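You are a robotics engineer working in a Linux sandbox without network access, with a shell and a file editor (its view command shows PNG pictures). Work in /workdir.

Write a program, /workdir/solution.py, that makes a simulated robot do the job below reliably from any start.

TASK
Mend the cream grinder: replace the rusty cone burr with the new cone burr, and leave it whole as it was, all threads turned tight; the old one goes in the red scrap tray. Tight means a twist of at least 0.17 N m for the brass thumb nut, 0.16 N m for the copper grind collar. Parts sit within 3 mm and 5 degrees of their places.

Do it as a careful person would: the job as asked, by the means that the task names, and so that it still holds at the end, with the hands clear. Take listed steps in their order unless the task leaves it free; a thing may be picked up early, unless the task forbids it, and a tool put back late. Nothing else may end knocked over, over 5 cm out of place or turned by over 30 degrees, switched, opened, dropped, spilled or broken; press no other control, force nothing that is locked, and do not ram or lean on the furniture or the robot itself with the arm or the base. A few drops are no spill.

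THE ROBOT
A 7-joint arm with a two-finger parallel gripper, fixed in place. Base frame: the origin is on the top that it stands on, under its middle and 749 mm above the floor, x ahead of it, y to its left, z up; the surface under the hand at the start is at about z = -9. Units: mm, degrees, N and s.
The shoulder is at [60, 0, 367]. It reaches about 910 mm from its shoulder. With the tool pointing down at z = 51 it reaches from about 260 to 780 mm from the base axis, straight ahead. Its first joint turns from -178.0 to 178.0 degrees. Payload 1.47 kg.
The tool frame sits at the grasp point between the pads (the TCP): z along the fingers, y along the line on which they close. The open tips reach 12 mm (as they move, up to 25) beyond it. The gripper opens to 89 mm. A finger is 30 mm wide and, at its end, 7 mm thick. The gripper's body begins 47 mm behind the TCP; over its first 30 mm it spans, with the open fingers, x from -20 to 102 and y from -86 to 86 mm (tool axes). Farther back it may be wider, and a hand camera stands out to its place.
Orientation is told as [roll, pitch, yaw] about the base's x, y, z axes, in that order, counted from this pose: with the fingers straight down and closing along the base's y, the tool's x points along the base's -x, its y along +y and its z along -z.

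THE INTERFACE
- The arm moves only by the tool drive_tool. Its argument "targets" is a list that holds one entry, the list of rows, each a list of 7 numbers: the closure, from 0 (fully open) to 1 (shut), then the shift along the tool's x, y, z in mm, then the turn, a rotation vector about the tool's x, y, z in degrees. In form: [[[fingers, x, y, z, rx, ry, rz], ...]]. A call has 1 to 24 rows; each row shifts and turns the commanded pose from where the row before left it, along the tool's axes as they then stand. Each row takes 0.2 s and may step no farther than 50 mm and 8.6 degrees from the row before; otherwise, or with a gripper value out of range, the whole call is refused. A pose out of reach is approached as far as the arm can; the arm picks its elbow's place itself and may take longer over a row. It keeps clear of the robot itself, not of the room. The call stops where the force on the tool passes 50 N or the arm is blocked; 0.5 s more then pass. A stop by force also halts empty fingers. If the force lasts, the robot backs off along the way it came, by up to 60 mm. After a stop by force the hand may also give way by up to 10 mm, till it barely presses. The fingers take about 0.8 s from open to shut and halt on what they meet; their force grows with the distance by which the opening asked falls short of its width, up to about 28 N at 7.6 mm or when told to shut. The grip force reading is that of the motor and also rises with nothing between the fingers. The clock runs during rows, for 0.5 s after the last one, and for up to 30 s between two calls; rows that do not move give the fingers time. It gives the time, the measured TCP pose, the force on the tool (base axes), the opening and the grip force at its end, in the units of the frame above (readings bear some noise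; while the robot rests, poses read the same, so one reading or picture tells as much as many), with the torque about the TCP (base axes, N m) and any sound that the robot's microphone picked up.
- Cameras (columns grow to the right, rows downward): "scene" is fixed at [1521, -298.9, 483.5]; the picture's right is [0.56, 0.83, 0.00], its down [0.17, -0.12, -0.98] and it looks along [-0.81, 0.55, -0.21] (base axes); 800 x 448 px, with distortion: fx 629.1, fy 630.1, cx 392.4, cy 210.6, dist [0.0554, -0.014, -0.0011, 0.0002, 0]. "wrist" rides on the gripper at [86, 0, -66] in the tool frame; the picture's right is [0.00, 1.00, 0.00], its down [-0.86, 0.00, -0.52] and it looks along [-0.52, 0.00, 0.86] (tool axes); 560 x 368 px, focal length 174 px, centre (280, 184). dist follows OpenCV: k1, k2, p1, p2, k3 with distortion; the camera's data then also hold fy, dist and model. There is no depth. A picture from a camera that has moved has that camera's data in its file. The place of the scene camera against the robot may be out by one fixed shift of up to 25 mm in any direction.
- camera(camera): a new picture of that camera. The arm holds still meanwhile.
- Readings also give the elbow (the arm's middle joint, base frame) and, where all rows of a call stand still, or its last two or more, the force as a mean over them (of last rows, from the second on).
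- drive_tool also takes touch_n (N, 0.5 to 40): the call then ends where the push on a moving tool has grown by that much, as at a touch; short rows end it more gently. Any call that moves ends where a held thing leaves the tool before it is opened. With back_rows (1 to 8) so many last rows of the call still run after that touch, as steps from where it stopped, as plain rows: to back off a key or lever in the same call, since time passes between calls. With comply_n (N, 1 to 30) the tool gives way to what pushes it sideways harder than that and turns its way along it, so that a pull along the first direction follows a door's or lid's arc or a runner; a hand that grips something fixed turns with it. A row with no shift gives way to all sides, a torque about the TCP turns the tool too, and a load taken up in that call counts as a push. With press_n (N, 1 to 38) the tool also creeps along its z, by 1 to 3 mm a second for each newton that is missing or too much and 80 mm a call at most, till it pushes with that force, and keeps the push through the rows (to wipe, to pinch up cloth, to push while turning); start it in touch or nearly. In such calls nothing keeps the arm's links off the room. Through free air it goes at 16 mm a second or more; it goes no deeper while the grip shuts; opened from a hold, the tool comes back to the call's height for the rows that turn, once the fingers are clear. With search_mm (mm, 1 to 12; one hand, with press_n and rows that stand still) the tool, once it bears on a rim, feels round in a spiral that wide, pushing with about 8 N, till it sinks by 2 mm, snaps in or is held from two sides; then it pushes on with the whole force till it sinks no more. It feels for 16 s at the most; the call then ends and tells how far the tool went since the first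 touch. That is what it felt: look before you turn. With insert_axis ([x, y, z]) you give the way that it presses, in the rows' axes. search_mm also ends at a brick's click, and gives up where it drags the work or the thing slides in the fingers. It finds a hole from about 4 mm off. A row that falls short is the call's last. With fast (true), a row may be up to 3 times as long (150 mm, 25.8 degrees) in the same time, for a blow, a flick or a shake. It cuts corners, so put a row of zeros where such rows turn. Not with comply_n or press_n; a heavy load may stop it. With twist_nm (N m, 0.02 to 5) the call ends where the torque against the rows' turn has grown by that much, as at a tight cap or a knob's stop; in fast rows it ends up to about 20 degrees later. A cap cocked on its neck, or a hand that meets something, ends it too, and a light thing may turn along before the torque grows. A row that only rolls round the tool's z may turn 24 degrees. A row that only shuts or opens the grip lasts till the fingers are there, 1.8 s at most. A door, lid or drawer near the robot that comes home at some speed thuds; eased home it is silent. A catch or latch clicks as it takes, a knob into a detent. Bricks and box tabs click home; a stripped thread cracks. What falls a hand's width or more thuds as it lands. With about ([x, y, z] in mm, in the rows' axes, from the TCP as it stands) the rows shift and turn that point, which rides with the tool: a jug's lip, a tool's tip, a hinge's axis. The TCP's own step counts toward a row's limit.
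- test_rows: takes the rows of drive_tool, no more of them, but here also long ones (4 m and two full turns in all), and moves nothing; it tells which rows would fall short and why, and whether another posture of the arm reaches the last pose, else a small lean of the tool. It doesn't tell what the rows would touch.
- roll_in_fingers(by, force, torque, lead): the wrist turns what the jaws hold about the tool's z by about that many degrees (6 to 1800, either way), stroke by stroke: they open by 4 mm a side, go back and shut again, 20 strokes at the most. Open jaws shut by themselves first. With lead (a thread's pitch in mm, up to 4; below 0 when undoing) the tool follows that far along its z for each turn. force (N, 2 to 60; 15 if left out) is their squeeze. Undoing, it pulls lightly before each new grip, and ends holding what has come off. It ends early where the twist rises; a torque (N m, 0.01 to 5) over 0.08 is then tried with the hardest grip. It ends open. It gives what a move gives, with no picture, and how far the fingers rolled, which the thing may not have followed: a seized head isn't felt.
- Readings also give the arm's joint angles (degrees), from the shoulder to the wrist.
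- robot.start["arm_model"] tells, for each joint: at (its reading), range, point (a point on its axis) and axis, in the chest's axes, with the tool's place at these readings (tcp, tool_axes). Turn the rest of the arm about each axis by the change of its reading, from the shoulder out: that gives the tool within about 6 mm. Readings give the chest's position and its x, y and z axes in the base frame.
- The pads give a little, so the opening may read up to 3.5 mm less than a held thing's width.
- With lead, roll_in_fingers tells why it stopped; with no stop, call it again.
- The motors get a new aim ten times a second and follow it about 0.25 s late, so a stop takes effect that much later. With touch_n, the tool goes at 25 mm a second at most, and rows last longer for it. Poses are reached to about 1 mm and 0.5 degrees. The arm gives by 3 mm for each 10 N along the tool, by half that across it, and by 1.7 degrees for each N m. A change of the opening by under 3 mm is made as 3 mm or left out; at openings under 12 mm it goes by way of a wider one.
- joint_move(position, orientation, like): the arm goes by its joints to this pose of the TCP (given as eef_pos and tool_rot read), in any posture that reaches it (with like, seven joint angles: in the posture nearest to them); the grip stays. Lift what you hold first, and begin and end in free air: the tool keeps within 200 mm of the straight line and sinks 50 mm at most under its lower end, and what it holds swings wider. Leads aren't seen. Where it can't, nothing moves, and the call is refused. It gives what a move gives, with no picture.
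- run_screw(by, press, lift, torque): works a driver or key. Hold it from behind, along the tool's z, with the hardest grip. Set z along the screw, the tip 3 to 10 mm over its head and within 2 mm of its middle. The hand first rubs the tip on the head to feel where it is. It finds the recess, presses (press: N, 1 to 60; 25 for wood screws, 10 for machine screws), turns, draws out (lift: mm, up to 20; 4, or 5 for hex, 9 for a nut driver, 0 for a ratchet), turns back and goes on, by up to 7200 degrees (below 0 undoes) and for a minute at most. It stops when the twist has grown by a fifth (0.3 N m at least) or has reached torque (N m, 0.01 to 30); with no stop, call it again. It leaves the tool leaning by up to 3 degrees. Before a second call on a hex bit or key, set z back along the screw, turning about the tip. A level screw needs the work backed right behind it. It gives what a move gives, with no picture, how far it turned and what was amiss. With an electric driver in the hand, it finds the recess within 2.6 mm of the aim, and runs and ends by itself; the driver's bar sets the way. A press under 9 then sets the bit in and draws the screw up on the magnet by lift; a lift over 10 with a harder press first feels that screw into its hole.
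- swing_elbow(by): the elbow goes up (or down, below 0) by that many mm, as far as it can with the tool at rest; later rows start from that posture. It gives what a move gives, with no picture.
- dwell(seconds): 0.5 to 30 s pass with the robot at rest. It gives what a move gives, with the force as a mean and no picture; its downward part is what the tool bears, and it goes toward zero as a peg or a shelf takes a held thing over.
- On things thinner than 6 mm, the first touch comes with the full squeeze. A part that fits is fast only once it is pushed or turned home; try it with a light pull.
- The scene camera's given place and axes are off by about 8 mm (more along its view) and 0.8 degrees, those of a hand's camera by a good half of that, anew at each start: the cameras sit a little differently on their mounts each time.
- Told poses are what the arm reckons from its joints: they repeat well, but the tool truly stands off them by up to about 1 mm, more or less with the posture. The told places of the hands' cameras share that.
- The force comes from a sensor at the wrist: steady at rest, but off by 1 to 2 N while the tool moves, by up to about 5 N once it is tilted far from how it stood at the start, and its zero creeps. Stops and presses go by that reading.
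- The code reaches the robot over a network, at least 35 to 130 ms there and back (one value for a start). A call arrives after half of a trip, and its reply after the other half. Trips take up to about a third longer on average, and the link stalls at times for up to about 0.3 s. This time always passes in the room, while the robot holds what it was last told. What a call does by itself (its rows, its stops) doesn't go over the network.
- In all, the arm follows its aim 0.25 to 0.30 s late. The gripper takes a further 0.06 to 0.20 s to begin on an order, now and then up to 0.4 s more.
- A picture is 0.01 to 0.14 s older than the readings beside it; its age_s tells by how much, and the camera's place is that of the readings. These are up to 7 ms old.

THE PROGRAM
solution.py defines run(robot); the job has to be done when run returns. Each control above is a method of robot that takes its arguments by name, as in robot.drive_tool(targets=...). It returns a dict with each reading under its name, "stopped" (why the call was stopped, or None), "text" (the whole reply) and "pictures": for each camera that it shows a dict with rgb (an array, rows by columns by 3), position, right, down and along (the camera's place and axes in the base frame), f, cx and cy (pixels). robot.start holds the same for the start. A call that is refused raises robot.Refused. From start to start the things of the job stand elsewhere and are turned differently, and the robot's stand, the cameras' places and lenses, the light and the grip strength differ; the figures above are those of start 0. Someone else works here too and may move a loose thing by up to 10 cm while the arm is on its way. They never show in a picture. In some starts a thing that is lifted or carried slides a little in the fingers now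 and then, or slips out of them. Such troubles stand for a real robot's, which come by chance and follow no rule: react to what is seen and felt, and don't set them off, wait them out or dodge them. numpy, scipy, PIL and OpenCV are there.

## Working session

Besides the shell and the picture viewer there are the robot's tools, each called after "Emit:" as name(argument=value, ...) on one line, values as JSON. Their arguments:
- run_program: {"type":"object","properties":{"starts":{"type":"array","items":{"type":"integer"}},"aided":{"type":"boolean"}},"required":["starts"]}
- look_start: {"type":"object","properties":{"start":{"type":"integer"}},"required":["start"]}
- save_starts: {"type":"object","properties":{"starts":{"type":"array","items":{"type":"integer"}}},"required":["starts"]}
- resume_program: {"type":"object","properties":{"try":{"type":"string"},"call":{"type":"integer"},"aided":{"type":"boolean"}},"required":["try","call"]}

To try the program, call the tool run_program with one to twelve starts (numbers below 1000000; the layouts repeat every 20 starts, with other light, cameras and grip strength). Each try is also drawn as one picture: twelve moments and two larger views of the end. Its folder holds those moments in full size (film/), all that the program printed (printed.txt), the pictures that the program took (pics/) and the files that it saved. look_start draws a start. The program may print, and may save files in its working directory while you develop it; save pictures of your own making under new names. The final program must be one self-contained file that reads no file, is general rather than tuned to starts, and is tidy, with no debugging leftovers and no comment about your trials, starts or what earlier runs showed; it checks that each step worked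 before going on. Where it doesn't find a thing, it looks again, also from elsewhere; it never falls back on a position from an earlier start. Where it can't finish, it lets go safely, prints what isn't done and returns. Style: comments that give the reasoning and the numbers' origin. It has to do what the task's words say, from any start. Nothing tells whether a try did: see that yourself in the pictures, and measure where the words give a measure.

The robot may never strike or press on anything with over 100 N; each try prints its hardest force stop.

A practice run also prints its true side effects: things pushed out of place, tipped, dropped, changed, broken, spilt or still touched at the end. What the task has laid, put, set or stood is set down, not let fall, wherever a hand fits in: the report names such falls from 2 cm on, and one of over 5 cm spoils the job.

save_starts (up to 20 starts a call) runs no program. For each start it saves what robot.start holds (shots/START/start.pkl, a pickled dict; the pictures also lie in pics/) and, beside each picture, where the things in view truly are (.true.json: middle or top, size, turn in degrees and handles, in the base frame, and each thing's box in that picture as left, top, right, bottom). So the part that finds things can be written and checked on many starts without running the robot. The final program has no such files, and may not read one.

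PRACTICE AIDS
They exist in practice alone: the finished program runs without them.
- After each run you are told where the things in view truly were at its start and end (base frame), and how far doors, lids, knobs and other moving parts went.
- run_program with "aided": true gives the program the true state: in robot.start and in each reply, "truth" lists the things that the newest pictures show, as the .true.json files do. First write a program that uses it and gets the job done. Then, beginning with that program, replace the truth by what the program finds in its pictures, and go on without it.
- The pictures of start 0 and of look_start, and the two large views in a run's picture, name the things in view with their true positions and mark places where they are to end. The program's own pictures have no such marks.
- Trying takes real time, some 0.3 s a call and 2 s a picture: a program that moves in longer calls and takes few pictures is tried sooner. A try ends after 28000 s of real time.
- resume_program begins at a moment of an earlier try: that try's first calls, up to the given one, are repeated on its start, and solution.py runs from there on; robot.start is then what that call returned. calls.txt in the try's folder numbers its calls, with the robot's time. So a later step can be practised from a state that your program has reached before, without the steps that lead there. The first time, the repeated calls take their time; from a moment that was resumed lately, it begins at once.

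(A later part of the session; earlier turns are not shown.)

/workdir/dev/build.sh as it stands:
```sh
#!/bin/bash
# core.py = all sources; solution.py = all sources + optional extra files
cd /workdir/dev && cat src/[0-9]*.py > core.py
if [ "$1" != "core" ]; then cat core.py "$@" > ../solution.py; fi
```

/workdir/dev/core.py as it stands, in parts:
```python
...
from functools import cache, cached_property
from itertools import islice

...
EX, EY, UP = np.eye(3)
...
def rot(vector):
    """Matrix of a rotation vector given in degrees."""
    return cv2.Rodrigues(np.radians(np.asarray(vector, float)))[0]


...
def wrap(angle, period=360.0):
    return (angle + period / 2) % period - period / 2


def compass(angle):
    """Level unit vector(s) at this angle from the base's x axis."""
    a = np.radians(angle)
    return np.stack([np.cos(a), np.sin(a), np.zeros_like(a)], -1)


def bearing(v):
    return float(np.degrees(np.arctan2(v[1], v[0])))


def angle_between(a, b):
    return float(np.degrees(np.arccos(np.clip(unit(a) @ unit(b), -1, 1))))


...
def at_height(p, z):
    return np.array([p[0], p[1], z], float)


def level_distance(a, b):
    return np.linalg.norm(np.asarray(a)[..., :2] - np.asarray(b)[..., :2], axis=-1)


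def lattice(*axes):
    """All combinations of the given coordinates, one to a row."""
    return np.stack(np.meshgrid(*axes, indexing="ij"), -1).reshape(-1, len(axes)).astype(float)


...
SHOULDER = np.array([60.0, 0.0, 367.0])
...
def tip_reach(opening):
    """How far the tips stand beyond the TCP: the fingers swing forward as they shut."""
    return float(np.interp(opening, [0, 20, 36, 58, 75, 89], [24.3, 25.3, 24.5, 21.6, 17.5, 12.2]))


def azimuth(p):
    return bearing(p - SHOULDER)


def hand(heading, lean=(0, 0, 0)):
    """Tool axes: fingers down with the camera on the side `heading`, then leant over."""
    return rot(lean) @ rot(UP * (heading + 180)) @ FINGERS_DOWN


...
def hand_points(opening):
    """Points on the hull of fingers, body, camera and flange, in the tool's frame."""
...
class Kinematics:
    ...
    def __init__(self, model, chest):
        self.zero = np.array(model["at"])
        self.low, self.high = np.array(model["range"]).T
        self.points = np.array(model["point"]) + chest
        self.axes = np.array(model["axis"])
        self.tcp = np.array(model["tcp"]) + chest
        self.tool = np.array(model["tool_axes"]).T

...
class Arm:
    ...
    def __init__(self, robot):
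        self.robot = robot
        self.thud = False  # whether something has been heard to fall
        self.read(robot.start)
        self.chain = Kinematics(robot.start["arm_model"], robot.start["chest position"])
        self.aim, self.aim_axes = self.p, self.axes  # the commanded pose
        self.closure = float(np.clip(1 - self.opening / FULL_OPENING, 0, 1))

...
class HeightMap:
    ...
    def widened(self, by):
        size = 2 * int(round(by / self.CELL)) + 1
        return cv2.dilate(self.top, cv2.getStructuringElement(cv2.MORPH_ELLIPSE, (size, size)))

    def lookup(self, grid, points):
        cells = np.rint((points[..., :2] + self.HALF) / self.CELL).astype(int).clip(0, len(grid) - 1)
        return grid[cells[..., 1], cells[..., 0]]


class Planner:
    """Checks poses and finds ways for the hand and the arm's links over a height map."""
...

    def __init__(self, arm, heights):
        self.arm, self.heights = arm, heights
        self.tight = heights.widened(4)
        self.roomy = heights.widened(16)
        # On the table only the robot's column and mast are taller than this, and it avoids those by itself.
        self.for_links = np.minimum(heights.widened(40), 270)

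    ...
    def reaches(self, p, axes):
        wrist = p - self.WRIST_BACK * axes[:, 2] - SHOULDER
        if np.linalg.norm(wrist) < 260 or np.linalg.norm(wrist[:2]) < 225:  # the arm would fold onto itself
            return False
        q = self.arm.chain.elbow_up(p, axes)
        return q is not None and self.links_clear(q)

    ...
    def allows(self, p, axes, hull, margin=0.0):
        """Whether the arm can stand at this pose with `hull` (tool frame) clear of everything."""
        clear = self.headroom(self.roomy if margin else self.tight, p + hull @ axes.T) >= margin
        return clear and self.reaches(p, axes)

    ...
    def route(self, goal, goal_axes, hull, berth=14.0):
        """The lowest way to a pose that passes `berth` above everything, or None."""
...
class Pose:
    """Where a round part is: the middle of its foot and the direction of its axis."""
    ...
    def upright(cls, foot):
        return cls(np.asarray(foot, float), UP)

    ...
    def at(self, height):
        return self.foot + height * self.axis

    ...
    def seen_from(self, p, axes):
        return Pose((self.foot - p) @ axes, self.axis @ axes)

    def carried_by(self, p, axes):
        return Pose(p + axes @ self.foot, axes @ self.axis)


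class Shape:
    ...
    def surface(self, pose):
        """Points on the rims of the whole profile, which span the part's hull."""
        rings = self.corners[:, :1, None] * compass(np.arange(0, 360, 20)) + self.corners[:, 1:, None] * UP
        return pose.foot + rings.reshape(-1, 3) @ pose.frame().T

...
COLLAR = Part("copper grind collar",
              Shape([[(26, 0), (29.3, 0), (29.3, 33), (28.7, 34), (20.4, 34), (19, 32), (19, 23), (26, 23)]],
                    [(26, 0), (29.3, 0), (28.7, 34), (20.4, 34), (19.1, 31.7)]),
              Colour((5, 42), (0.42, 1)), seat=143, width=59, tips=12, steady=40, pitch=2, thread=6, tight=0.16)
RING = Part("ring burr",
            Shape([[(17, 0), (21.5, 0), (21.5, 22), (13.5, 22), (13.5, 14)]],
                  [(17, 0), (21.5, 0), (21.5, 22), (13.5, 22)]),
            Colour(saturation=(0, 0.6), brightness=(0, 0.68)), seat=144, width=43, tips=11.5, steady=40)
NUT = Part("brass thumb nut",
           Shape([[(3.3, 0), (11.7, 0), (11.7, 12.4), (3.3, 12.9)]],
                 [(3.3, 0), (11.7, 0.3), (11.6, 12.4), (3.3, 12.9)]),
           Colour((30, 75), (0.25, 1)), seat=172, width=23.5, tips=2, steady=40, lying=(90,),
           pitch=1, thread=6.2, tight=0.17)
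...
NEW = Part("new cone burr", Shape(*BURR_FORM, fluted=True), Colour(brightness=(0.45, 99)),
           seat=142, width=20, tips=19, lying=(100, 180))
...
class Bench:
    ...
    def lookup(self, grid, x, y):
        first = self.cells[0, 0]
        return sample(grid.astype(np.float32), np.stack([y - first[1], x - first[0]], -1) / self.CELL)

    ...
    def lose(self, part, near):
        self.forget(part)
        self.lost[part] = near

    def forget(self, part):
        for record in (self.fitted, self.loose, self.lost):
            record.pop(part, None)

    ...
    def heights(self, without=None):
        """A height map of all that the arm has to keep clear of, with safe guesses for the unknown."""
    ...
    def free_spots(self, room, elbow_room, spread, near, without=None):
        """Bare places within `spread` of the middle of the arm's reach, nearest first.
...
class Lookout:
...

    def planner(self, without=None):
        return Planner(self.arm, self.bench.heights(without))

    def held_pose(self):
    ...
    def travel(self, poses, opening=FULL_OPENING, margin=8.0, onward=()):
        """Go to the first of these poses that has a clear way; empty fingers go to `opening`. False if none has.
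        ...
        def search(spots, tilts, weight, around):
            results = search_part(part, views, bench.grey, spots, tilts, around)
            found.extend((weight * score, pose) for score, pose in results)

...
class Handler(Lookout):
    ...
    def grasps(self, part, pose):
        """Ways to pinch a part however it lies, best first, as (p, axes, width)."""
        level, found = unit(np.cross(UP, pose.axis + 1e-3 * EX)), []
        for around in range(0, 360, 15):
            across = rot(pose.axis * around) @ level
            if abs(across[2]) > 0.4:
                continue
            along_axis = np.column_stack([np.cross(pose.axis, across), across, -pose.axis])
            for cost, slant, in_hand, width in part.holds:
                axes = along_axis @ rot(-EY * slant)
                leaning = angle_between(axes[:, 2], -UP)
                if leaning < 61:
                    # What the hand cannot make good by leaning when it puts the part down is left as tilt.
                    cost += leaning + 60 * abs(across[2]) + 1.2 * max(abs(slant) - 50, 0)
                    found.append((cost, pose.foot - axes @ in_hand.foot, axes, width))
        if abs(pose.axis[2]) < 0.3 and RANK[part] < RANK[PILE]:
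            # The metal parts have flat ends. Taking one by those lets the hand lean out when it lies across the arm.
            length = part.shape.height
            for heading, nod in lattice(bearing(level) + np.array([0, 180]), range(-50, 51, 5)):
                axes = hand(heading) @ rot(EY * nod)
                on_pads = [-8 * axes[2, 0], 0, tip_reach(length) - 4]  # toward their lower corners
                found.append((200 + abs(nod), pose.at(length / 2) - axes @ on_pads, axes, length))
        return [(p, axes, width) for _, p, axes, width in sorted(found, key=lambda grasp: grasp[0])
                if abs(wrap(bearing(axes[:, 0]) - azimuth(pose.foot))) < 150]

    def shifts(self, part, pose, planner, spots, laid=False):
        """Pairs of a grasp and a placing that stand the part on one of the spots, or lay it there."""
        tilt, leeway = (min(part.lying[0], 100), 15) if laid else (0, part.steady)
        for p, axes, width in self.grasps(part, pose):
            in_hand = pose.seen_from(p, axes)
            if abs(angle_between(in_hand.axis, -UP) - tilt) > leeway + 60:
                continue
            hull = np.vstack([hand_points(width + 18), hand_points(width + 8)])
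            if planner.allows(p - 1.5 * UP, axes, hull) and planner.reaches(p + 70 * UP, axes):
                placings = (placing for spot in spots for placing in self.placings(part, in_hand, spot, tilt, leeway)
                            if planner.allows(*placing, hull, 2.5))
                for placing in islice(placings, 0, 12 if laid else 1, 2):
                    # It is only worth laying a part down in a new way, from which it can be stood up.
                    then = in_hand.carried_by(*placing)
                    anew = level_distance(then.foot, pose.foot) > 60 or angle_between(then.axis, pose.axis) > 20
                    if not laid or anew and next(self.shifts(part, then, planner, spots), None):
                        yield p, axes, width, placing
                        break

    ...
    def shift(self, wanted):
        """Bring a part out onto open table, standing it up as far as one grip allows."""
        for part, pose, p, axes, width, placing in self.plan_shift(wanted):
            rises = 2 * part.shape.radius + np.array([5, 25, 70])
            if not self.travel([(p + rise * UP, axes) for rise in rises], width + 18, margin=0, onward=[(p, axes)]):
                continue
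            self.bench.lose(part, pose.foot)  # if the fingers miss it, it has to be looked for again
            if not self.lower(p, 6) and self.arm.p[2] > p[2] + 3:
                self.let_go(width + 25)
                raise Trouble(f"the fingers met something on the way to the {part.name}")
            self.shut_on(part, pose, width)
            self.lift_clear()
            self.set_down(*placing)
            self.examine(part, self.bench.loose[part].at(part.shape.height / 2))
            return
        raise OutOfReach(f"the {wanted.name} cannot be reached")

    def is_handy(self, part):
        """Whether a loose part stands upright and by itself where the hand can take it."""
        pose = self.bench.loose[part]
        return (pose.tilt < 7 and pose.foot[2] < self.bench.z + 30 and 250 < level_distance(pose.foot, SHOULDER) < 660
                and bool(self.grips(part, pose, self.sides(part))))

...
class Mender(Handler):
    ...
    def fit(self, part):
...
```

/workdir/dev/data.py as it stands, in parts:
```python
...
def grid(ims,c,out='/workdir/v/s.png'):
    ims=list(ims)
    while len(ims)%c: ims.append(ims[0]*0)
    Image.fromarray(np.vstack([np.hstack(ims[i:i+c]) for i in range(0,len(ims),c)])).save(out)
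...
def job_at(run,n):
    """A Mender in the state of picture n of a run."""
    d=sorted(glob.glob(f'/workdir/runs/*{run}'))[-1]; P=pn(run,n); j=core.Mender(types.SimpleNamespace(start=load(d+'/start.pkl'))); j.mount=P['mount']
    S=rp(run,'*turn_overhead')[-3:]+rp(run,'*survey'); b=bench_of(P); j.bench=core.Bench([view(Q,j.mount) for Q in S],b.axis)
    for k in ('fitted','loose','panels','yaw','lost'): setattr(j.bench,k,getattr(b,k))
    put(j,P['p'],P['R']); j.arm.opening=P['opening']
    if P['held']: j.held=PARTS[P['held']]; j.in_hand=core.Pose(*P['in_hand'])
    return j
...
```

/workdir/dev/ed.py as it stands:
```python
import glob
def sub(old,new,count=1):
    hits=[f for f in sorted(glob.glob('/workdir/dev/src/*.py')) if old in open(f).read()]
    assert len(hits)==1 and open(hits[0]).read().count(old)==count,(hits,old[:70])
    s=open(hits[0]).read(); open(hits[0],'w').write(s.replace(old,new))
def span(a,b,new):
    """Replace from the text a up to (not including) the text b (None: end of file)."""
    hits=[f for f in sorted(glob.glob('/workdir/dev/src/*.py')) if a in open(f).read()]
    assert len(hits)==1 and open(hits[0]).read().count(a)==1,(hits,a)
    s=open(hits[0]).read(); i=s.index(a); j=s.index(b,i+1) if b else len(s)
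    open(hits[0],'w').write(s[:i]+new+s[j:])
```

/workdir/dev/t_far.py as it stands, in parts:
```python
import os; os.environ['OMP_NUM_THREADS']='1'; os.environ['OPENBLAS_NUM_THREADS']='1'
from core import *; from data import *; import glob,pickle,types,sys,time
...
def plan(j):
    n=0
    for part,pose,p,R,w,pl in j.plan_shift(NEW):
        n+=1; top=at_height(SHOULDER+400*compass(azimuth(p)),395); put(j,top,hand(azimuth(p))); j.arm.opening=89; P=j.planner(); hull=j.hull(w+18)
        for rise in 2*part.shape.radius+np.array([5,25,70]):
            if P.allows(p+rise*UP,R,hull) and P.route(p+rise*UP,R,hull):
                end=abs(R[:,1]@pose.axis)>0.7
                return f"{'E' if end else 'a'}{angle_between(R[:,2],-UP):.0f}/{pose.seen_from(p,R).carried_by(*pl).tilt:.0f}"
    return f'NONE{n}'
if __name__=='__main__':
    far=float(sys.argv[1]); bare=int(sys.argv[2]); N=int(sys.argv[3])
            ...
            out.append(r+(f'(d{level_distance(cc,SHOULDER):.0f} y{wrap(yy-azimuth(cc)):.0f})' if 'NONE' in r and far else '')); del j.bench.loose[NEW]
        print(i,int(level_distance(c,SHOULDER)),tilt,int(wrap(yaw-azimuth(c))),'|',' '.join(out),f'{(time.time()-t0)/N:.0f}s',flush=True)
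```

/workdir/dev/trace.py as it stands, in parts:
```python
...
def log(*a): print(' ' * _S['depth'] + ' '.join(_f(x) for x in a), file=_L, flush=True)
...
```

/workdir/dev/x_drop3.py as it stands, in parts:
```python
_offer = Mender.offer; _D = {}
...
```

View /workdir/v/s.png

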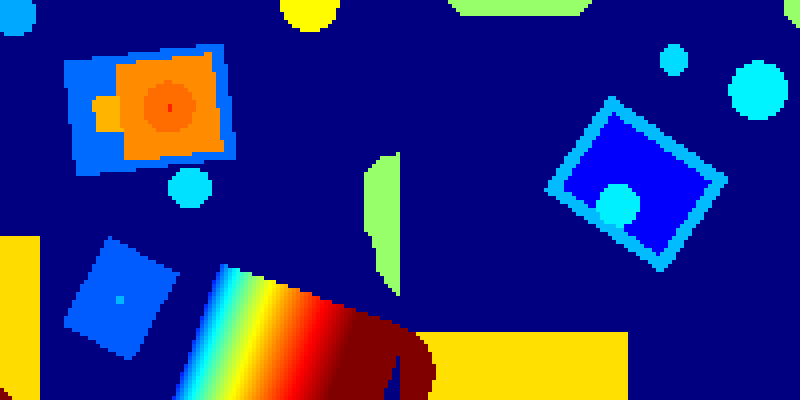

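```bash
cd /workdir/dev; python3 - <<'E'
from ed import *
sub('''    def __init__(self, arm, heights):
        self.arm, self.heights = arm, heights
        self.tight = heights.widened(4)
''','''    def __init__(self, arm, heights, slack):
        self.arm, self.heights = arm, heights
        self.tight = heights.widened(slack)
''')
sub('''    def planner(self, without=None):
        return Planner(self.arm, self.bench.heights(without))
''','''    def planner(self, without=None, slack=4):
        return Planner(self.arm, self.bench.heights(without), slack)
''')
sub('''            for heading, nod in lattice(bearing(level) + np.array([0, 180]), range(-50, 51, 5)):
                axes = hand(heading) @ rot(EY * nod)
                on_pads = [-8 * axes[2, 0], 0, tip_reach(length) - 4]  # toward their lower corners
                found.append((200 + abs(nod), pose.at(length / 2) - axes @ on_pads, axes, length))
''','''            for heading, nod, aside in lattice(bearing(level) + np.array([0, 180]), range(-50, 51, 5), (0, -7, 7)):
                axes = hand(heading) @ rot(EY * nod)
                on_pads = [aside or -8 * axes[2, 0], 0, tip_reach(length) - 4]  # best toward their lower corners
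                found.append((200 + abs(nod) + 8 * abs(aside), pose.at(length / 2) - axes @ on_pads, axes, length))
''')
span('''    def shifts(self, part, pose''','''            self.bench.lose(part, pose.foot)  # if the fingers miss it''','''    def shifts(self, part, pose, planner, spots, laid=False, play=18):
        """Pairs of a grasp and a placing that stand the part on one of the spots, or lay it there.

        The fingers come down `play` mm wider than the part.
        """
        tilt, leeway = (min(part.lying[0], 100), 15) if laid else (0, part.steady)
        for p, axes, width in self.grasps(part, pose):
            in_hand = pose.seen_from(p, axes)
            if abs(angle_between(in_hand.axis, -UP) - tilt) > leeway + 60:
                continue
            hull = np.vstack([hand_points(width + play), hand_points(width + 8)])
            if planner.allows(p - 1.5 * UP, axes, hull) and planner.reaches(p + 70 * UP, axes):
                placings = (placing for spot in spots for placing in self.placings(part, in_hand, spot, tilt, leeway)
                            if planner.allows(*placing, hull, 2.5))
                for placing in islice(placings, 0, 12 if laid else 1, 2):
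                    # It is only worth laying a part down in a new way, from which it can be stood up.
                    then = in_hand.carried_by(*placing)
                    anew = level_distance(then.foot, pose.foot) > 60 or angle_between(then.axis, pose.axis) > 20
                    if not laid or anew and next(self.shifts(part, then, planner, spots), None):
                        yield p, axes, width, placing
                        break

    def plan_shift(self, wanted):
        """Ways to move a part; then ways to move the parts that lie against it; last, ways that are a tight fit."""
        bench = self.bench
        gaps = {part: np.linalg.norm(pose.foot - bench.loose[wanted].foot) for part, pose in bench.loose.items()}
        nearby = sorted((part for part in gaps if gaps[part] < 100 and not part.pieces), key=gaps.get)
        for (play, slack), part in product(((18, 4), (8, 0)), nearby):
            pose, planner = bench.loose[part], self.planner(part, slack)
            # Picking a part up off its side takes more room than taking it upright.
            for laid, room in ((False, 45), (True, 85), (True, 45)):
                # The hand can lean furthest far from tall things and in the middle of the arm's reach.
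                spots = [spot for wishes in ((190, 70), (150, 70), (190, 150), (150, 150), (115, 150))
                         for spot in bench.free_spots(part.shape.radius + room, *wishes, pose.foot, part)[:1]]
                for shift in islice(self.shifts(part, pose, planner, spots, laid, play), 10):
                    yield part, pose, play, *shift

    def shift(self, wanted):
        """Bring a part out onto open table, standing it up as far as one grip allows."""
        for part, pose, play, p, axes, width, placing in self.plan_shift(wanted):
            rises = 2 * part.shape.radius + np.array([5, 25, 70])
            if not self.travel([(p + rise * UP, axes) for rise in rises], width + play, margin=0, onward=[(p, axes)]):
                continue
''')
sub("from itertools import islice","from itertools import islice, product")
E
./build.sh core; sed -i 's/for part,pose,p,R,w,pl in j.plan_shift(NEW):/for part,pose,play,p,R,w,pl in j.plan_shift(NEW):/; s/j.hull(w+18)/j.hull(w+play)/' t_far.py
cat > t_near.py <<'E'
import os; os.environ['OMP_NUM_THREADS']='1'; os.environ['OPENBLAS_NUM_THREADS']='1'
from core import *; from data import *; import sys,time,glob
cv2.setNumThreads(1)
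def plan(j,W):
    for part,pose,play,p,R,w,pl in j.plan_shift(W):
        top=at_height(SHOULDER+400*compass(azimuth(p)),395); put(j,top,hand(azimuth(p))); j.arm.opening=89; P=j.planner(); hull=j.hull(w+play)
        for rise in 2*part.shape.radius+np.array([5,25,70]+RISE):
            if P.allows(p+rise*UP,R,hull) and P.route(p+rise*UP,R,hull): return ('ok' if play>10 else 'snug')+('' if part is W else '*')
    return 'NONE'
RISE=[150]
if __name__=='__main__':
  N=int(sys.argv[1])
  for run in sys.argv[2:]:
    f=sorted(glob.glob(f'../runs/{run}/p*_offer.pkl'))[0]; j=job_at(run,int(f.split('/')[-1][1:4])); b=j.bench; j.held=None; rng=np.random.default_rng(len(run)+int(b.yaw)); out=[]; t0=time.time()
    for k in range(N):
        W=(NEW,NUT,RING,COLLAR)[k%4]; keep=b.loose.get(W); b.forget(W); H=b.heights()
        while True:
            t=rng.choice([0,100,100,100]) if W is NEW else rng.choice([0,0,90,180 if W is not NUT else 0]); yy=rng.random()*360
            a=np.sin(np.radians(t))*compass(yy)+np.cos(np.radians(t))*UP; c=b.axis+rng.uniform(60,170)*compass(rng.random()*360)
            pose=Pose(c-W.shape.height/2*a,a); S=W.shape.surface(pose); under=H.lookup(H.top,S)
            if under.max()-under.min()<1 and under.max()<b.z+20: break
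        pose=Pose(pose.foot+(under.max()-S[:,2].min())*UP,a); b.loose[W]=pose
        r='handy' if j.is_handy(W) else plan(j,W)
        out.append(r+(f'({W.name.split()[-1]} {np.rint((c-b.axis)@rot(UP*b.yaw))[:2]} t{t} y{wrap(yy-b.yaw):.0f} d{level_distance(c,SHOULDER):.0f})' if r=='NONE' else '')); b.forget(W)
        if keep: b.loose[W]=keep
    print(run,' '.join(out),f'{(time.time()-t0)/N:.0f}s',flush=True)
E
python3 - <<'E'
from t_near import *
for run,n in (('069_start5002',65),('069_start91',192)):
    j=job_at(run,n); b=j.bench
    m=[l for l in open(f'../runs/{run}/log.txt') if '=resting_places new' in l][-1]
    g=re.search(r'P\(\[(\S+) (\S+) (\S+)\] t(\S+)@(-?\d+)',m); x,y,z,t,yaw=map(float,g.groups())
    b.forget(NEW); b.loose[NEW]=Pose(np.array([x,y,z]),np.sin(np.radians(t))*compass(yaw)+np.cos(np.radians(t))*UP)
    print(plan(j,NEW)); import t_near; t_near.RISE=[]; print(plan(j,NEW)); t_near.RISE=[150]
E
ls -d ../runs/068* ../runs/059*
```

```text
snug
NONE
ok
ok
../runs/059_start80
../runs/059_start85
../runs/059_start86
../runs/059_start87
../runs/059_start89
../runs/059_start90
../runs/059_start93
../runs/059_start95
../runs/059_start96
../runs/059_start97
../runs/059_start98
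../runs/059_start99
../runs/068_start5004
../runs/068_start5029
../runs/068_start5039
../runs/068_start5056
../runs/068_start5061
../runs/068_start5063
../runs/068_start5069
../runs/068_start5074
../runs/068_start5100
../runs/068_start5154
../runs/068_start5157
../runs/068_start95
```

```bash
cd /workdir/dev; python3 - <<'E'
from ed import *
sub("rises = 2 * part.shape.radius + np.array([5, 25, 70])","rises = 2 * part.shape.radius + np.array([5, 25, 70, 150])")
E
./build.sh core; (timeout 560 python3 t_near.py 24 059_start80 059_start85 059_start86 059_start87 059_start89 > /tmp/a.txt 2>&1 &) ; timeout 560 python3 t_near.py 24 059_start90 059_start93 059_start96 059_start97 059_start98; sleep 10; cat /tmp/a.txt
```

```text
059_start90 ok handy handy handy ok ok handy handy ok ok ok ok ok handy handy ok handy ok handy handy ok ok* handy handy 1s
059_start93 handy handy handy ok ok ok ok ok ok handy handy ok handy NONE(nut [ 32. -66.] t0 y32 d443) handy ok ok NONE(nut [29. 90.] t90 y-132 d569) ok handy ok handy ok handy 1s
059_start96 ok handy handy handy ok ok ok ok ok ok handy ok ok handy handy handy handy ok ok ok ok handy ok ok 1s
059_start97 ok handy ok ok ok* handy ok ok snug handy handy handy ok handy handy handy ok handy NONE(burr [83. -3.] t90 y179 d531) ok ok snug handy ok 1s
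059_start98 handy handy ok ok ok ok handy ok handy ok ok handy handy ok handy handy handy ok NONE(burr [ 82. -78.] t180 y-151 d545) ok ok handy ok ok 1s
059_start80 ok handy handy ok handy handy handy ok ok handy ok NONE(collar [118.   1.] t180 y-104 d587) snug ok handy handy ok handy snug ok handy ok ok ok 2s
059_start85 ok handy handy handy NONE(burr [107.   2.] t100 y148 d336) ok ok ok handy handy ok ok ok ok handy handy handy ok ok snug ok NONE(nut [ 93. -29.] t90 y119 d317) ok handy 1s
059_start86 ok handy handy handy ok ok ok ok ok handy ok ok ok handy handy ok ok handy NONE(burr [-10. 103.] t180 y-125 d407) snug ok handy handy ok 1s
059_start87 handy NONE(nut [-71.   4.] t0 y132 d534) ok ok handy handy ok ok handy handy handy handy ok* handy handy handy ok NONE(nut [112. -32.] t0 y117 d587) handy ok ok ok handy ok 1s
```

```bash
cd /workdir/dev; ./build.sh trace.py; df -h /workdir | tail -1
```

```text
/dev/vda        252G   17G   65G  20% /
```

Emit:
run_program(starts=[79,5006,39,60,70,74,72,61,71], aided=true)

```text
start 79: the program ran to its end; ended at 900 s after 454 calls; force stops 0; side effects: none; picture: runs/070_start79/film.png
truly, at the start (base frame, mm): cream grinder middle [412.0, 292.0, 86.0], turned 43.0 degrees; new cone burr middle [550.0, 528.0, 8.0], turned -141.0 degrees; dosing hopper middle [399.0, 306.0, 186.0], turned 43.0 degrees; bellows middle [399.0, 306.0, 222.0], turned 43.0 degrees; bellows lid middle [399.0, 306.0, 250.0], turned 43.0 degrees; copper grind collar middle [399.0, 306.0, 155.0], turned 43.0 degrees; red scrap tray top [199.0, 463.0, -1.0], turned 17.0 degrees
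truly, at the end (base frame, mm): cream grinder middle [412.0, 292.0, 86.0], turned 43.0 degrees; dosing hopper middle [400.0, 306.0, 186.0], turned 43.0 degrees; bellows middle [400.0, 306.0, 222.0], turned 43.0 degrees; bellows lid middle [400.0, 306.0, 250.0], turned 43.0 degrees; copper grind collar middle [399.0, 306.0, 155.0], turned 90.0 degrees; rusty cone burr middle [200.0, 466.0, 14.0], turned 74.0 degrees; red scrap tray top [199.0, 463.0, -1.0], turned 17.0 degrees
Trying again: there is no clear way to set the new cone burr down.
The grinder is mended.

start 5006: the program ran to its end; ended at 756 s after 383 calls; force stops 0; side effects: none; picture: runs/070_start5006/film.png
truly, at the start (base frame, mm): cream grinder middle [219.0, 420.0, 83.0], turned -144.0 degrees; new cone burr middle [231.0, 113.0, 19.0], turned 130.0 degrees; dosing hopper middle [231.0, 404.0, 183.0], turned -144.0 degrees; bellows middle [231.0, 404.0, 219.0], turned -144.0 degrees; bellows lid middle [231.0, 404.0, 247.0], turned -144.0 degrees; copper grind collar middle [231.0, 404.0, 153.0], turned -144.0 degrees; red scrap tray top [439.0, 524.0, -4.0], turned -128.0 degrees
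truly, at the end (base frame, mm): cream grinder middle [219.0, 420.0, 83.0], turned -144.0 degrees; dosing hopper middle [230.0, 404.0, 183.0], turned -143.0 degrees; bellows middle [230.0, 405.0, 219.0], turned -143.0 degrees; bellows lid middle [230.0, 405.0, 247.0], turned -143.0 degrees; copper grind collar middle [231.0, 404.0, 153.0], turned -97.0 degrees; rusty cone burr middle [442.0, 526.0, 11.0], turned -149.0 degrees; red scrap tray top [439.0, 524.0, -4.0], turned -128.0 degrees
The grinder is mended.

start 39: the program ran to its end; ended at 793 s after 404 calls; force stops 0; side effects: none; picture: runs/070_start39/film.png
truly, at the start (base frame, mm): cream grinder middle [412.0, 292.0, 90.0], turned 43.0 degrees; new cone burr middle [550.0, 528.0, 11.0], turned -141.0 degrees; dosing hopper middle [399.0, 306.0, 190.0], turned 43.0 degrees; bellows middle [399.0, 306.0, 225.0], turned 43.0 degrees; bellows lid middle [399.0, 306.0, 254.0], turned 43.0 degrees; copper grind collar middle [399.0, 306.0, 159.0], turned 43.0 degrees; red scrap tray top [199.0, 463.0, 3.0], turned 17.0 degrees
truly, at the end (base frame, mm): cream grinder middle [412.0, 292.0, 90.0], turned 43.0 degrees; dosing hopper middle [399.0, 306.0, 190.0], turned 44.0 degrees; bellows middle [399.0, 306.0, 225.0], turned 44.0 degrees; bellows lid middle [399.0, 306.0, 254.0], turned 44.0 degrees; copper grind collar middle [399.0, 306.0, 159.0], turned 91.0 degrees; rusty cone burr middle [201.0, 462.0, 18.0], turned 75.0 degrees; red scrap tray top [199.0, 463.0, 3.0], turned 17.0 degrees
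The grinder is mended.

start 60: the program ran to its end; ended at 878 s after 461 calls; force stops 0; side effects: none; picture: runs/070_start60/film.png
truly, at the start (base frame, mm): cream grinder middle [425.0, 297.0, 87.0], turned 13.0 degrees; new cone burr middle [512.0, 444.0, 8.0], turned -77.0 degrees; dosing hopper middle [421.0, 316.0, 187.0], turned 13.0 degrees; bellows middle [421.0, 316.0, 222.0], turned 13.0 degrees; bellows lid middle [421.0, 316.0, 251.0], turned 13.0 degrees; copper grind collar middle [421.0, 316.0, 156.0], turned 13.0 degrees; red scrap tray top [134.0, 395.0, 0.0], turned 29.0 degrees
truly, at the end (base frame, mm): cream grinder middle [425.0, 297.0, 87.0], turned 13.0 degrees; dosing hopper middle [421.0, 316.0, 187.0], turned 13.0 degrees; bellows middle [421.0, 316.0, 222.0], turned 13.0 degrees; bellows lid middle [421.0, 316.0, 251.0], turned 13.0 degrees; copper grind collar middle [421.0, 316.0, 156.0], turned 142.0 degrees; rusty cone burr middle [135.0, 396.0, 15.0], turned 56.0 degrees; red scrap tray top [134.0, 395.0, 0.0], turned 29.0 degrees; spare part card middle [604.0, 428.0, 8.0], turned 7.0 degrees
Trying again: there is no clear way to set the new cone burr down.
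The grinder is mended.

start 70: the program ran to its end; ended at 758 s after 380 calls; force stops 0; side effects: none; picture: runs/070_start70/film.png
truly, at the start (base frame, mm): cream grinder middle [465.0, 227.0, 85.0], turned -38.0 degrees; new cone burr middle [741.0, 162.0, 6.0], turned 13.0 degrees; dosing hopper middle [477.0, 242.0, 185.0], turned -38.0 degrees; bellows middle [477.0, 242.0, 220.0], turned -38.0 degrees; bellows lid middle [477.0, 242.0, 249.0], turned -38.0 degrees; copper grind collar middle [477.0, 242.0, 154.0], turned -38.0 degrees; red scrap tray top [278.0, 260.0, -2.0], turned -23.0 degrees
truly, at the end (base frame, mm): cream grinder middle [465.0, 227.0, 85.0], turned -38.0 degrees; dosing hopper middle [477.0, 243.0, 185.0], turned -38.0 degrees; bellows middle [477.0, 243.0, 220.0], turned -38.0 degrees; bellows lid middle [477.0, 243.0, 249.0], turned -38.0 degrees; copper grind collar middle [477.0, 242.0, 154.0], turned 6.0 degrees; rusty cone burr middle [279.0, 260.0, 13.0], turned -18.0 degrees; red scrap tray top [278.0, 260.0, -2.0], turned -23.0 degrees; red scrap tray middle [278.0, 260.0, 6.0], turned -23.0 degrees
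The grinder is mended.

start 74: the program ran to its end; ended at 3951 s after 1465 calls; force stops 1, the hardest at 57 N; side effects: burr bellows on the floor; burr lid on the floor; tea cup was pushed out of place; picture: runs/070_start74/film.png
truly, at the start (base frame, mm): cream grinder middle [446.0, -235.0, 91.0], turned -148.0 degrees; new cone burr middle [159.0, -406.0, 12.0], turned -49.0 degrees; dosing hopper middle [456.0, -251.0, 191.0], turned -148.0 degrees; bellows middle [456.0, -251.0, 226.0], turned -148.0 degrees; bellows lid middle [456.0, -251.0, 255.0], turned -148.0 degrees; copper grind collar middle [456.0, -251.0, 160.0], turned -148.0 degrees
truly, at the end (base frame, mm): cream grinder middle [439.0, -237.0, 91.0], turned -147.0 degrees; dosing hopper middle [449.0, -252.0, 191.0], turned -143.0 degrees; brass thumb nut middle [450.0, -253.0, 178.0], turned -78.0 degrees; copper grind collar middle [450.0, -253.0, 160.0], turned -97.0 degrees
Trying again: the hopper with its bellows and lid does not sit right.
Trying again: the hopper with its bellows and lid is nowhere to be seen.
Trying again: the hopper with its bellows and lid is nowhere to be seen.
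Going on piece by piece: the hopper with its bellows and lid is nowhere to be seen.
Trying again: the hand met something on its way.
Trying again: the bellows lid is nowhere to be seen.
Trying again: the bellows lid is nowhere to be seen.
Giving up: the bellows lid is nowhere to be seen.
Not done: find the bellows lid; find the bellows; find the dosing hopper; fit the dosing hopper; fit the bellows; fit the bellows lid; see that the rusty cone burr is still in the tray.

start 72: the program ran to its end; ended at 759 s after 362 calls; force stops 1, the hardest at 82 N; side effects: none; picture: runs/070_start72/film.png
truly, at the start (base frame, mm): cream grinder middle [430.0, 261.0, 88.0], turned -10.0 degrees; new cone burr middle [611.0, 287.0, 9.0], turned -76.0 degrees; dosing hopper middle [433.0, 279.0, 187.0], turned -10.0 degrees; bellows middle [433.0, 279.0, 223.0], turned -10.0 degrees; bellows lid middle [433.0, 279.0, 251.0], turned -10.0 degrees; copper grind collar middle [433.0, 279.0, 157.0], turned -10.0 degrees; red scrap tray top [247.0, 402.0, 1.0], turned -1.0 degrees; red scrap tray middle [247.0, 402.0, 9.0], turned -1.0 degrees
truly, at the end (base frame, mm): cream grinder middle [430.0, 261.0, 88.0], turned -10.0 degrees; new cone burr middle [433.0, 280.0, 154.0], turned -76.0 degrees; ring burr middle [267.0, 282.0, 8.0], turned 54.0 degrees; dosing hopper middle [598.0, 251.0, 19.0], turned -22.0 degrees; bellows middle [598.0, 251.0, 55.0], turned -22.0 degrees; bellows lid middle [598.0, 251.0, 83.0], turned -22.0 degrees; brass thumb nut middle [436.0, 381.0, 3.0], turned -49.0 degrees; copper grind collar middle [478.0, 438.0, 14.0], turned -101.0 degrees; rusty cone burr middle [247.0, 402.0, 16.0], turned 18.0 degrees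; red scrap tray top [247.0, 402.0, 1.0], turned -1.0 degrees
Trying again: the hand met something on its way.
Trying again: the fingers met something on the way to the brass thumb nut.
Trying again: the fingers met something on the way to the brass thumb nut.
Giving up: the fingers met something on the way to the brass thumb nut.
Not done: fit the brass thumb nut; fit the ring burr; fit the copper grind collar; fit the hopper with its bellows and lid; see that the rusty cone burr is still in the tray.

start 61: the program ran to its end; ended at 834 s after 424 calls; force stops 0; side effects: none; picture: runs/070_start61/film.png
truly, at the start (base frame, mm): cream grinder middle [428.0, 367.0, 88.0], turned 14.0 degrees; new cone burr middle [686.0, 389.0, 9.0], turned -103.0 degrees; dosing hopper middle [423.0, 386.0, 188.0], turned 14.0 degrees; bellows middle [423.0, 386.0, 223.0], turned 14.0 degrees; bellows lid middle [423.0, 386.0, 252.0], turned 14.0 degrees; copper grind collar middle [423.0, 386.0, 157.0], turned 14.0 degrees; red scrap tray top [189.0, 397.0, 1.0], turned 32.0 degrees
truly, at the end (base frame, mm): cream grinder middle [428.0, 367.0, 88.0], turned 15.0 degrees; dosing hopper middle [423.0, 386.0, 188.0], turned 15.0 degrees; bellows middle [423.0, 386.0, 223.0], turned 15.0 degrees; bellows lid middle [423.0, 386.0, 252.0], turned 15.0 degrees; copper grind collar middle [423.0, 386.0, 157.0], turned 62.0 degrees; rusty cone burr middle [187.0, 398.0, 16.0], turned 43.0 degrees; red scrap tray top [189.0, 397.0, 1.0], turned 32.0 degrees; spare part card middle [604.0, 425.0, 9.0], turned -22.0 degrees
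The grinder is mended.

start 71: the program ran to its end; ended at 839 s after 426 calls; force stops 0; side effects: none; picture: runs/070_start71/film.png
truly, at the start (base frame, mm): cream grinder middle [379.0, 299.0, 87.0], turned -3.0 degrees; new cone burr middle [693.0, 353.0, 8.0], turned -13.0 degrees; dosing hopper middle [380.0, 318.0, 187.0], turned -3.0 degrees; bellows middle [380.0, 318.0, 222.0], turned -3.0 degrees; bellows lid middle [380.0, 318.0, 251.0], turned -3.0 degrees; copper grind collar middle [380.0, 318.0, 156.0], turned -3.0 degrees; red scrap tray top [153.0, 356.0, 0.0], turned -35.0 degrees
truly, at the end (base frame, mm): cream grinder middle [379.0, 299.0, 87.0], turned -3.0 degrees; dosing hopper middle [379.0, 317.0, 187.0], turned -1.0 degrees; bellows middle [380.0, 317.0, 222.0], turned 0.0 degrees; bellows lid middle [381.0, 317.0, 251.0], turned 1.0 degrees; copper grind collar middle [380.0, 318.0, 156.0], turned 42.0 degrees; rusty cone burr middle [153.0, 356.0, 15.0], turned 28.0 degrees; red scrap tray top [153.0, 356.0, 0.0], turned -35.0 degrees
The grinder is mended.
```

```bash
cd /workdir/runs; n=$(grep -n '!!' 070_start72/log.txt | head -1 | cut -d: -f1); sed -n "$((n-16)),$((n+50))p" 070_start72/log.txt | cut -c1-250
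```

```text
   #256 pic 37 find
   #258 t480 16r d[1.6 21.1 0.2] rz-115 | [373.3 431.9 182.6] H(53.9 l0.1,-0.1) F [-0.1 0.3 0.2] T0.00 o88.8    
   #259 pic 38 find
   #261 t484 16r d[1.3 21.0 0.2] rz-115 | [396.7 440.6 183.2] H(169.1 l-0.0,-0.2) F [-0.1 0.3 0.3] T0.00 o88.8    
   #262 pic 39 find
   =resting_places nut -> ((0.79, P([436.1 381.8 -2.5] t2.3@-92)), (0.34, P([437.0 379.9 9.8] t88.4@142)), (0.34, P([437.9 381.2 9.3] t90.0@153)), (0.33, P([426.6 387.3 10.3] t90.8@-34)) ..45) 33s
   >examine nut [436.1 381.5 4.0]
    #264 t515 5r d[-93.2 -3.1 87.4] rz8 | [477.3 404.1 89.8] H(160.5 l-17.1,16.8) F [-0.1 0.2 0.5] T0.01 o88.8    
    #265 pic 40 examine
    #267 t519 16r d[2.0 -41.0 29.8] rz94 | [440.2 378.1 72.3] H(65.6 l-8.8,8.4) F [-0.4 0.1 0.3] T0.01 o88.8    
    #268 pic 41 examine
    #270 t525 23r d[-15.1 -66.8 -31.3] rz133 | [458.0 423.1 89.4] H(-69.6 l-17.1,16.9) F [-0.2 0.2 0.0] T0.02 o88.8    
    #271 pic 42 examine
    =resting_places nut -> ((0.75, P([436.1 381.6 -3.1] t1.0@12)), (0.33, P([434.9 380.3 7.7] t90.3@57)), (0.32, P([434.4 382.4 9.2] t90.2@41)), (0.27, P([445.1 389.6 9.8] t92.3@-150)) ..22) 3s
 >take_loose nut
  #273 t534 24r d[-3.4 57.9 58.7] rz-141 | [436.6 381.4 54.9] H(75.5 l-0.5,0.2) F [-0.3 0.3 3.1] T0.00 o47.6 row 24: the force on the tool passed its limit at 82 N (the readings are from after the stop)   
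 !!take_loose Trouble('the hand met something on its way')
>fit nut
 >make_handy nut
  >find nut
   #275 t539 19r d[-3.0 52.3 -127.1] rz-84 | [476.3 402.4 176.0] H(160.7 l-8.3,8.3) F [-0.4 0.5 0.2] T0.01 o88.8    
   #276 pic 43 find
   #278 t543 16r d[2.4 -20.1 -2.2] rz115 | [453.5 399.0 181.6] H(45.5 l-8.3,8.4) F [-0.1 0.2 0.0] T0.00 o88.8    
   #279 pic 44 find
   #281 t548 20r d[-30.2 5.1 2.8] rz114 | [431.1 395.5 182.7] H(-69.4 l0.2,0.2) F [-0.1 0.3 0.3] T0.00 o88.8    
   #282 pic 45 find
   =resting_places nut -> ((0.75, P([436.1 381.3 -2.5] t0.5@45)), (0.37, P([434.1 379.9 8.9] t85.1@48)), (0.33, P([443.5 389.0 10.2] t94.2@-138)), (0.31, P([445.3 387.4 10.7] t93.0@-153)) ..52) 30s
   >examine nut [436.2 381.4 3.9]
    #284 t580 6r d[-31.5 -68.0 79.4] rz0 | [457.9 423.0 89.1] H(-69.8 l-17.1,16.8) F [0.0 0.1 0.6] T0.01 o88.8    
    #285 pic 46 examine
    #287 t585 24r d[36.2 101.4 -67.1] rz-133 | [439.6 378.6 180.8] H(65.4 l-8.5,8.3) F [0.1 0.3 0.2] T0.00 o88.8    
    #288 t587 4r d[21.1 7.7 105.6] rz-0 | [439.9 377.9 72.5] H(65.4 l-8.5,8.3) F [0.5 0.1 0.3] T-0.02 o88.8    
    #289 pic 47 examine
    #291 t592 23r d[-56.4 85.2 -39.6] rz-94 | [477.3 405.1 89.7] H(160.2 l-17.2,17.1) F [-0.1 0.2 0.2] T0.00 o88.8    
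    #292 pic 48 examine
    =resting_places nut -> ((0.74, P([435.9 381.7 -3.2] t1.4@-26)), (0.33, P([434.9 380.7 8.1] t90.6@56)), (0.31, P([434.3 382.9 9.6] t90.7@39)), (0.29, P([445.1 389.5 9.8] t92.0@-151)) ..24) 3s
 >make_handy nut
  >find nut
 >take_loose nut
  #294 t600 16r d[4.1 -47.0 56.1] rz82 | [437.7 382.8 54.8] H(75.4 l-0.5,-0.2) F [-4.3 -4.4 19.9] T-0.02 o46.8    
  #296 t601 3r d[-1.8 -1.3 -52.9] rz-0 | [434.3 380.7 98.1] H(75.4 l0.5,-0.0) F [-0.1 0.2 0.1] T-0.01 o46.8    
  #298 t602 3r d[1.3 1.4 -9.6] rz-15 | [435.5 381.2 107.6] H(90.3 l0.5,0.1) F [-0.2 0.1 0.0] T-0.01 o46.8    
  #299 pic 49 take_loose
  =fit_upright -> (P([436.0 381.3 -3.2] t0.0@0), 0.81) 
  >grip nut P([436.0 381.3 -3.2] t0.0@0)
   #300 t605 16r d[-0.4 0.3 78.6] rz0 touch_n=6 | [436.0 382.8 55.5] H(90.3 l0.4,0.1) F [0.4 0.2 0.8] T0.02 o46.8 row 13: touch   
   #301 t607 4r d[0.0 0.0 0.0] rz0 | [435.5 381.8 55.6] H(90.3 l0.4,0.1) F [-0.3 0.1 0.4] T-0.01 o52.8    
   #302 t608 4r d[0.1 -0.0 -45.0] rz0 | [435.2 381.2 101.0] H(90.3 l0.4,0.1) F [-0.2 -0.1 0.0] T-0.01 o52.8    
  !!grip Trouble('the fingers met something on the way to the brass thumb nut')
>fit nut
 >make_handy nut
  >find nut
   #304 t612 16r d[-8.4 57.4 -81.7] rz-69 | [477.6 403.6 176.8] H(160.3 l-8.3,8.7) F [0.0 0.4 0.1] T0.00 o88.8    
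   #305 pic 50 find
   #307 t616 16r d[1.5 -21.2 -1.2] rz115 | [453.2 398.2 181.1] H(45.7 l-8.2,8.4) F [-0.1 0.4 -0.2] T0.01 o88.8    
   #308 pic 51 find
   #310 t621 20r d[-30.2 4.9 2.6] rz114 | [430.4 394.7 181.4] H(-69.5 l0.1,-0.1) F [-0.3 0.1 0.0] T0.00 o88.8    
   #311 pic 52 find
   =resting_places nut -> ((0.72, P([436.2 381.4 -2.8] t2.0@77)), (0.36, P([433.6 382.0 9.2] t86.9@22)), (0.35, P([445.0 387.4 10.0] t93.1@-153)), (0.35, P([433.8 381.1 9.0] t87.3@31)) ..52) 29s
   >examine nut [436.2 381.6 3.7]
    #313 t653 8r d[-32.1 -68.5 78.4] rz0 | [458.3 423.7 89.6] H(-69.4 l-17.0,17.1) F [-0.2 0.2 -0.2] T0.00 o88.8    
    #314 pic 53 examine
    #316 t659 24r d[36.3 101.8 -66.6] rz-133 | [439.0 378.1 179.7] H(65.3 l-8.5,8.6) F [-0.1 0.3 0.2] T0.00 o88.8    
    #317 t660 4r d[21.1 7.7 105.6] rz0 | [439.3 378.1 71.6] H(65.3 l-8.5,8.6) F [-0.1 0.3 -0.1] T0.01 o88.8    
    #318 pic 54 examine
    #320 t666 23r d[-56.6 85.2 -39.9] rz-94 | [476.9 404.8 88.9] H(160.5 l-17.2,16.7) F [-0.3 0.4 -0.1] T0.02 o88.8    
    #321 pic 55 examine
```

```bash
cd /workdir/runs; n=$(grep -n '!!' 070_start74/log.txt | head -1 | cut -d: -f1); sed -n "$((n-50)),$((n+2))p" 070_start74/log.txt | cut -c1-230
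```

```text
  >find pile
 >make_handy pile
  >find pile
 >take_loose pile
  >right_elbow [375.4 -40.2 134.3] H(76.3 l48.6,-11.9)
   #365 t746 8r d[-23.8 -201.4 -170.0] rz-25 | [457.1 -50.3 395.1] H(7.6 l-0.2,0.2) F [0.2 0.4 -0.5] T0.02 o83.1    
   #366 t749 1r d[0.0 0.0 0.0] rz0 | [456.8 -51.6 394.9] H(76.3 l48.8,-11.9) F [0.3 0.4 -0.5] T0.04 o83.1    
  #368 t751 8r d[-205.5 -81.6 160.6] rz0 | [374.7 -40.3 134.0] H(76.3 l48.8,-11.8) F [0.4 0.4 -0.6] T0.05 o83.1    
  #369 pic 45 take_loose
  =fit_upright -> (P([380.5 -20.8 0.3] t0.0@0), 0.61) 
  >grip pile P([380.5 -20.8 0.3] t0.0@0)
   #370 t756 20r d[-74.0 0.6 62.5] rz0 touch_n=6 | [375.3 -40.6 37.4] H(76.3 l48.8,-11.8) F [0.3 0.3 -0.2] T0.05 o83.1    
   #371 t757 4r d[-3.4 0.3 3.7] rz0 touch_n=5 | [375.4 -39.7 33.2] H(76.3 l48.8,-11.8) F [0.4 0.6 -0.4] T0.03 o83.1    
    #372 t759 4r d[0.0 0.0 0.0] rz0 | [375.3 -39.9 33.3] H(76.3 l48.8,-11.8) F [0.4 0.6 -0.2] T0.04 o57.7    
   =shut_on P([-12.8 0.0 36.1] t129.8@-0) None 27.70
 #373 t760 3r d[19.2 -0.0 -16.1] rz0 | [374.8 -39.2 57.9] H(76.3 l48.5,-11.8) F [0.1 0.4 -1.5] T0.02 o57.7  true[379.0, -21.0, 47.0] tilt0  
 >insert pile
  >offer pile
   #375 t765 21r d[21.9 25.6 -262.7] rz18 | [312.6 -215.8 244.8] H(47.8 l36.8,-33.6) F [0.2 0.5 -1.6] T-0.03 o57.7  true[326.0, -202.0, 234.0] tilt0  q[-59, -2, -9, 142, 45, 73, -142]
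   #376 pic 46 offer
   =sight_held P([-12.8 0.0 36.1] t129.8@-0) 1.25 27.80
    =fit_upright -> (P([454.2 -250.9 142.2] t0.0@0), 0.50) 
   =sight_grinder True [456.2 -251.4 0.2] 210.92
   #377 t768 7r d[32.8 130.1 39.1] rz0 | [444.6 -265.3 244.5] H(47.9 l36.9,-33.5) F [0.0 0.3 -1.5] T-0.03 o57.7  true[457.0, -251.0, 234.0] tilt0  
  #378 t769 5r d[-16.6 0.0 13.9] rz0 touch_n=4.00 | [444.2 -265.6 222.3] H(47.8 l36.8,-33.6) F [0.4 0.4 -1.5] T-0.01 o57.7  true[457.0, -251.0, 212.0] tilt0  
  #379 t772 20r d[-24.2 -0.7 19.2] rz0 touch_n=3.00 | [444.1 -265.5 206.5] H(47.8 l36.8,-33.5) F [0.0 0.3 -1.4] T-0.03 o57.7 row 12: touch true[457.0, -251.0, 196.0] tilt0  
  #380 pic 47 insert
  =sight_held P([-12.8 0.0 36.1] t129.8@-0) 1.00 27.80
  >coax pile 0
   #381 t774 4r d[0.0 0.0 0.0] rz0 press_n=5 insert_axis=(-0.77, 0.00, 0.64) | [444.1 -265.3 203.6] H(47.8 l36.8,-33.6) F [-0.5 0.5 -0.0] T-0.03 o57.7  true[457.0, -251.0, 193.0] tilt0  
   #382 t775 1r d[1.1 -0.0 -1.0] rz0 | [443.9 -265.4 205.3] H(47.8 l36.8,-33.6) F [-0.2 0.2 -1.5] T-0.02 o57.7  true[457.0, -251.0, 195.0] tilt0  
   #383 t776 24r d[-29.2 -0.6 23.1] rz0 touch_n=3.00 | [444.0 -265.3 201.4] H(47.9 l36.9,-33.5) F [0.1 0.4 -0.1] T0.00 o57.7 row 5: touch true[457.0, -251.0, 191.0] tilt0  
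  #384 pic 48 insert
  =sight_held P([-12.8 0.0 36.1] t129.8@-0) 0.50 27.40
 #385 t778 4r d[0.0 0.0 0.0] rz0 | [443.9 -265.3 201.4] H(47.9 l36.9,-33.5) F [0.2 0.2 -0.2] T-0.02 o81.9  heard: thud, thud, thud, thud   
 #386 t780 7r d[82.6 -0.0 -69.3] rz0 | [443.8 -264.7 309.3] H(47.8 l36.8,-33.5) F [0.4 0.3 -0.3] T0.00 o81.9  heard: thud   
 #387 pic 49 fit
  =fit_upright -> (P([452.3 -252.4 142.2] t0.0@0), 0.27) 
 =sight_grinder False [456.2 -251.4 0.2] 210.92
 =sits_right False
 >right_elbow [454.3 -266.2 319.2] H(82.6 l0.0,-0.0)
  #388 t783 8r d[35.7 -66.2 -75.1] rz-0 | [391.4 -224.1 394.9] H(48.2 l-0.1,-0.1) F [0.4 0.5 -0.3] T0.01 o81.9    
  #389 t784 1r d[0.0 0.0 0.0] rz0 | [391.5 -224.2 394.8] H(82.6 l-0.0,-0.2) F [0.2 0.6 0.0] T0.01 o81.9    
 #391 t786 4r d[-33.8 67.7 75.8] rz-0 | [454.5 -265.8 319.0] H(82.5 l-0.0,-0.1) F [0.2 0.6 -0.3] T0.02 o88.9    
 #392 pic 50 fit
 #394 t790 16r d[1.3 -21.0 -0.1] rz115 | [443.9 -243.5 318.9] H(-32.4 l-0.1,0.1) F [0.0 0.6 -0.4] T0.02 o88.9    
 #395 pic 51 fit
 #397 t794 16r d[1.3 -20.9 -0.1] rz115 | [468.9 -243.1 319.0] H(-147.3 l0.1,0.1) F [-0.2 0.5 0.0] T0.02 o88.9    
 #398 pic 52 fit
 =sits_right False
!!fit Trouble('the hopper with its bellows and lid does not sit right')
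>fit pile
 >make_handy pile
```

```bash
cd /workdir/dev; python3 - <<'E'
from core import *; from data import *
ims=[pn('070_start74',n)['rgb'] for n in (46,47,48,49)]+[pn('070_start72',n)['rgb'] for n in (45,49)]
grid([np.asarray(i,np.uint8) for i in ims],2)
for n in (45,46,47,48,49):
    T=pn('070_start74',n)['truth']; print(n,[(k,T[k]['centre'],T[k]['tilt']) for k in ('dosing hopper','bellows','bellows lid','cream grinder')])
T=pn('070_start72',45)['truth']; print([(k,v['centre']) for k,v in T.items()])
E
```

```text
45 [('dosing hopper', [380.0, -21.0, 23.0], 0), ('bellows', [380.0, -21.0, 58.0], 0), ('bellows lid', [380.0, -21.0, 87.0], 0), ('cream grinder', [446.0, -235.0, 91.0], 0)]
46 [('dosing hopper', [326.0, -202.0, 234.0], 0), ('bellows', [326.0, -201.0, 269.0], 0), ('bellows lid', [326.0, -201.0, 298.0], 0), ('cream grinder', [446.0, -235.0, 91.0], 0)]
47 [('dosing hopper', [457.0, -251.0, 196.0], 0), ('bellows', [457.0, -251.0, 231.0], 0), ('bellows lid', [457.0, -251.0, 260.0], 0), ('cream grinder', [446.0, -235.0, 91.0], 0)]
48 [('dosing hopper', [457.0, -251.0, 191.0], 0), ('bellows', [457.0, -251.0, 226.0], 0), ('bellows lid', [457.0, -251.0, 255.0], 0), ('cream grinder', [446.0, -235.0, 91.0], 0)]
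49 [('dosing hopper', [449.0, -252.0, 191.0], 0), ('bellows', [574.0, -1175.0, -711.0], 90), ('bellows lid', [1415.0, 97.0, -722.0], 141), ('cream grinder', [439.0, -237.0, 91.0], 0)]
[('cream grinder', [430.0, 261.0, 88.0]), ('new cone burr', [433.0, 280.0, 154.0]), ('dosing hopper', [598.0, 251.0, 19.0]), ('bellows', [598.0, 251.0, 55.0]), ('bellows lid', [598.0, 251.0, 83.0]), ('copper grind collar', [478.0, 438.0, 14.0]), ('red scrap tray', [247.0, 402.0, 9.0]), ('spare part card', [693.0, 339.0, 9.0]), ('red t-shirt', [458.0, 635.0, 19.0]), ('grinder leaflet', [849.0, 505.0, 129.0]), ('ring burr', [267.0, 282.0, 8.0]), ('brass thumb nut', [436.0, 381.0, 3.0]), ('rusty cone burr', [247.0, 402.0, 16.0]), ('blue napkin', [127.0, 667.0, 14.0])]
```

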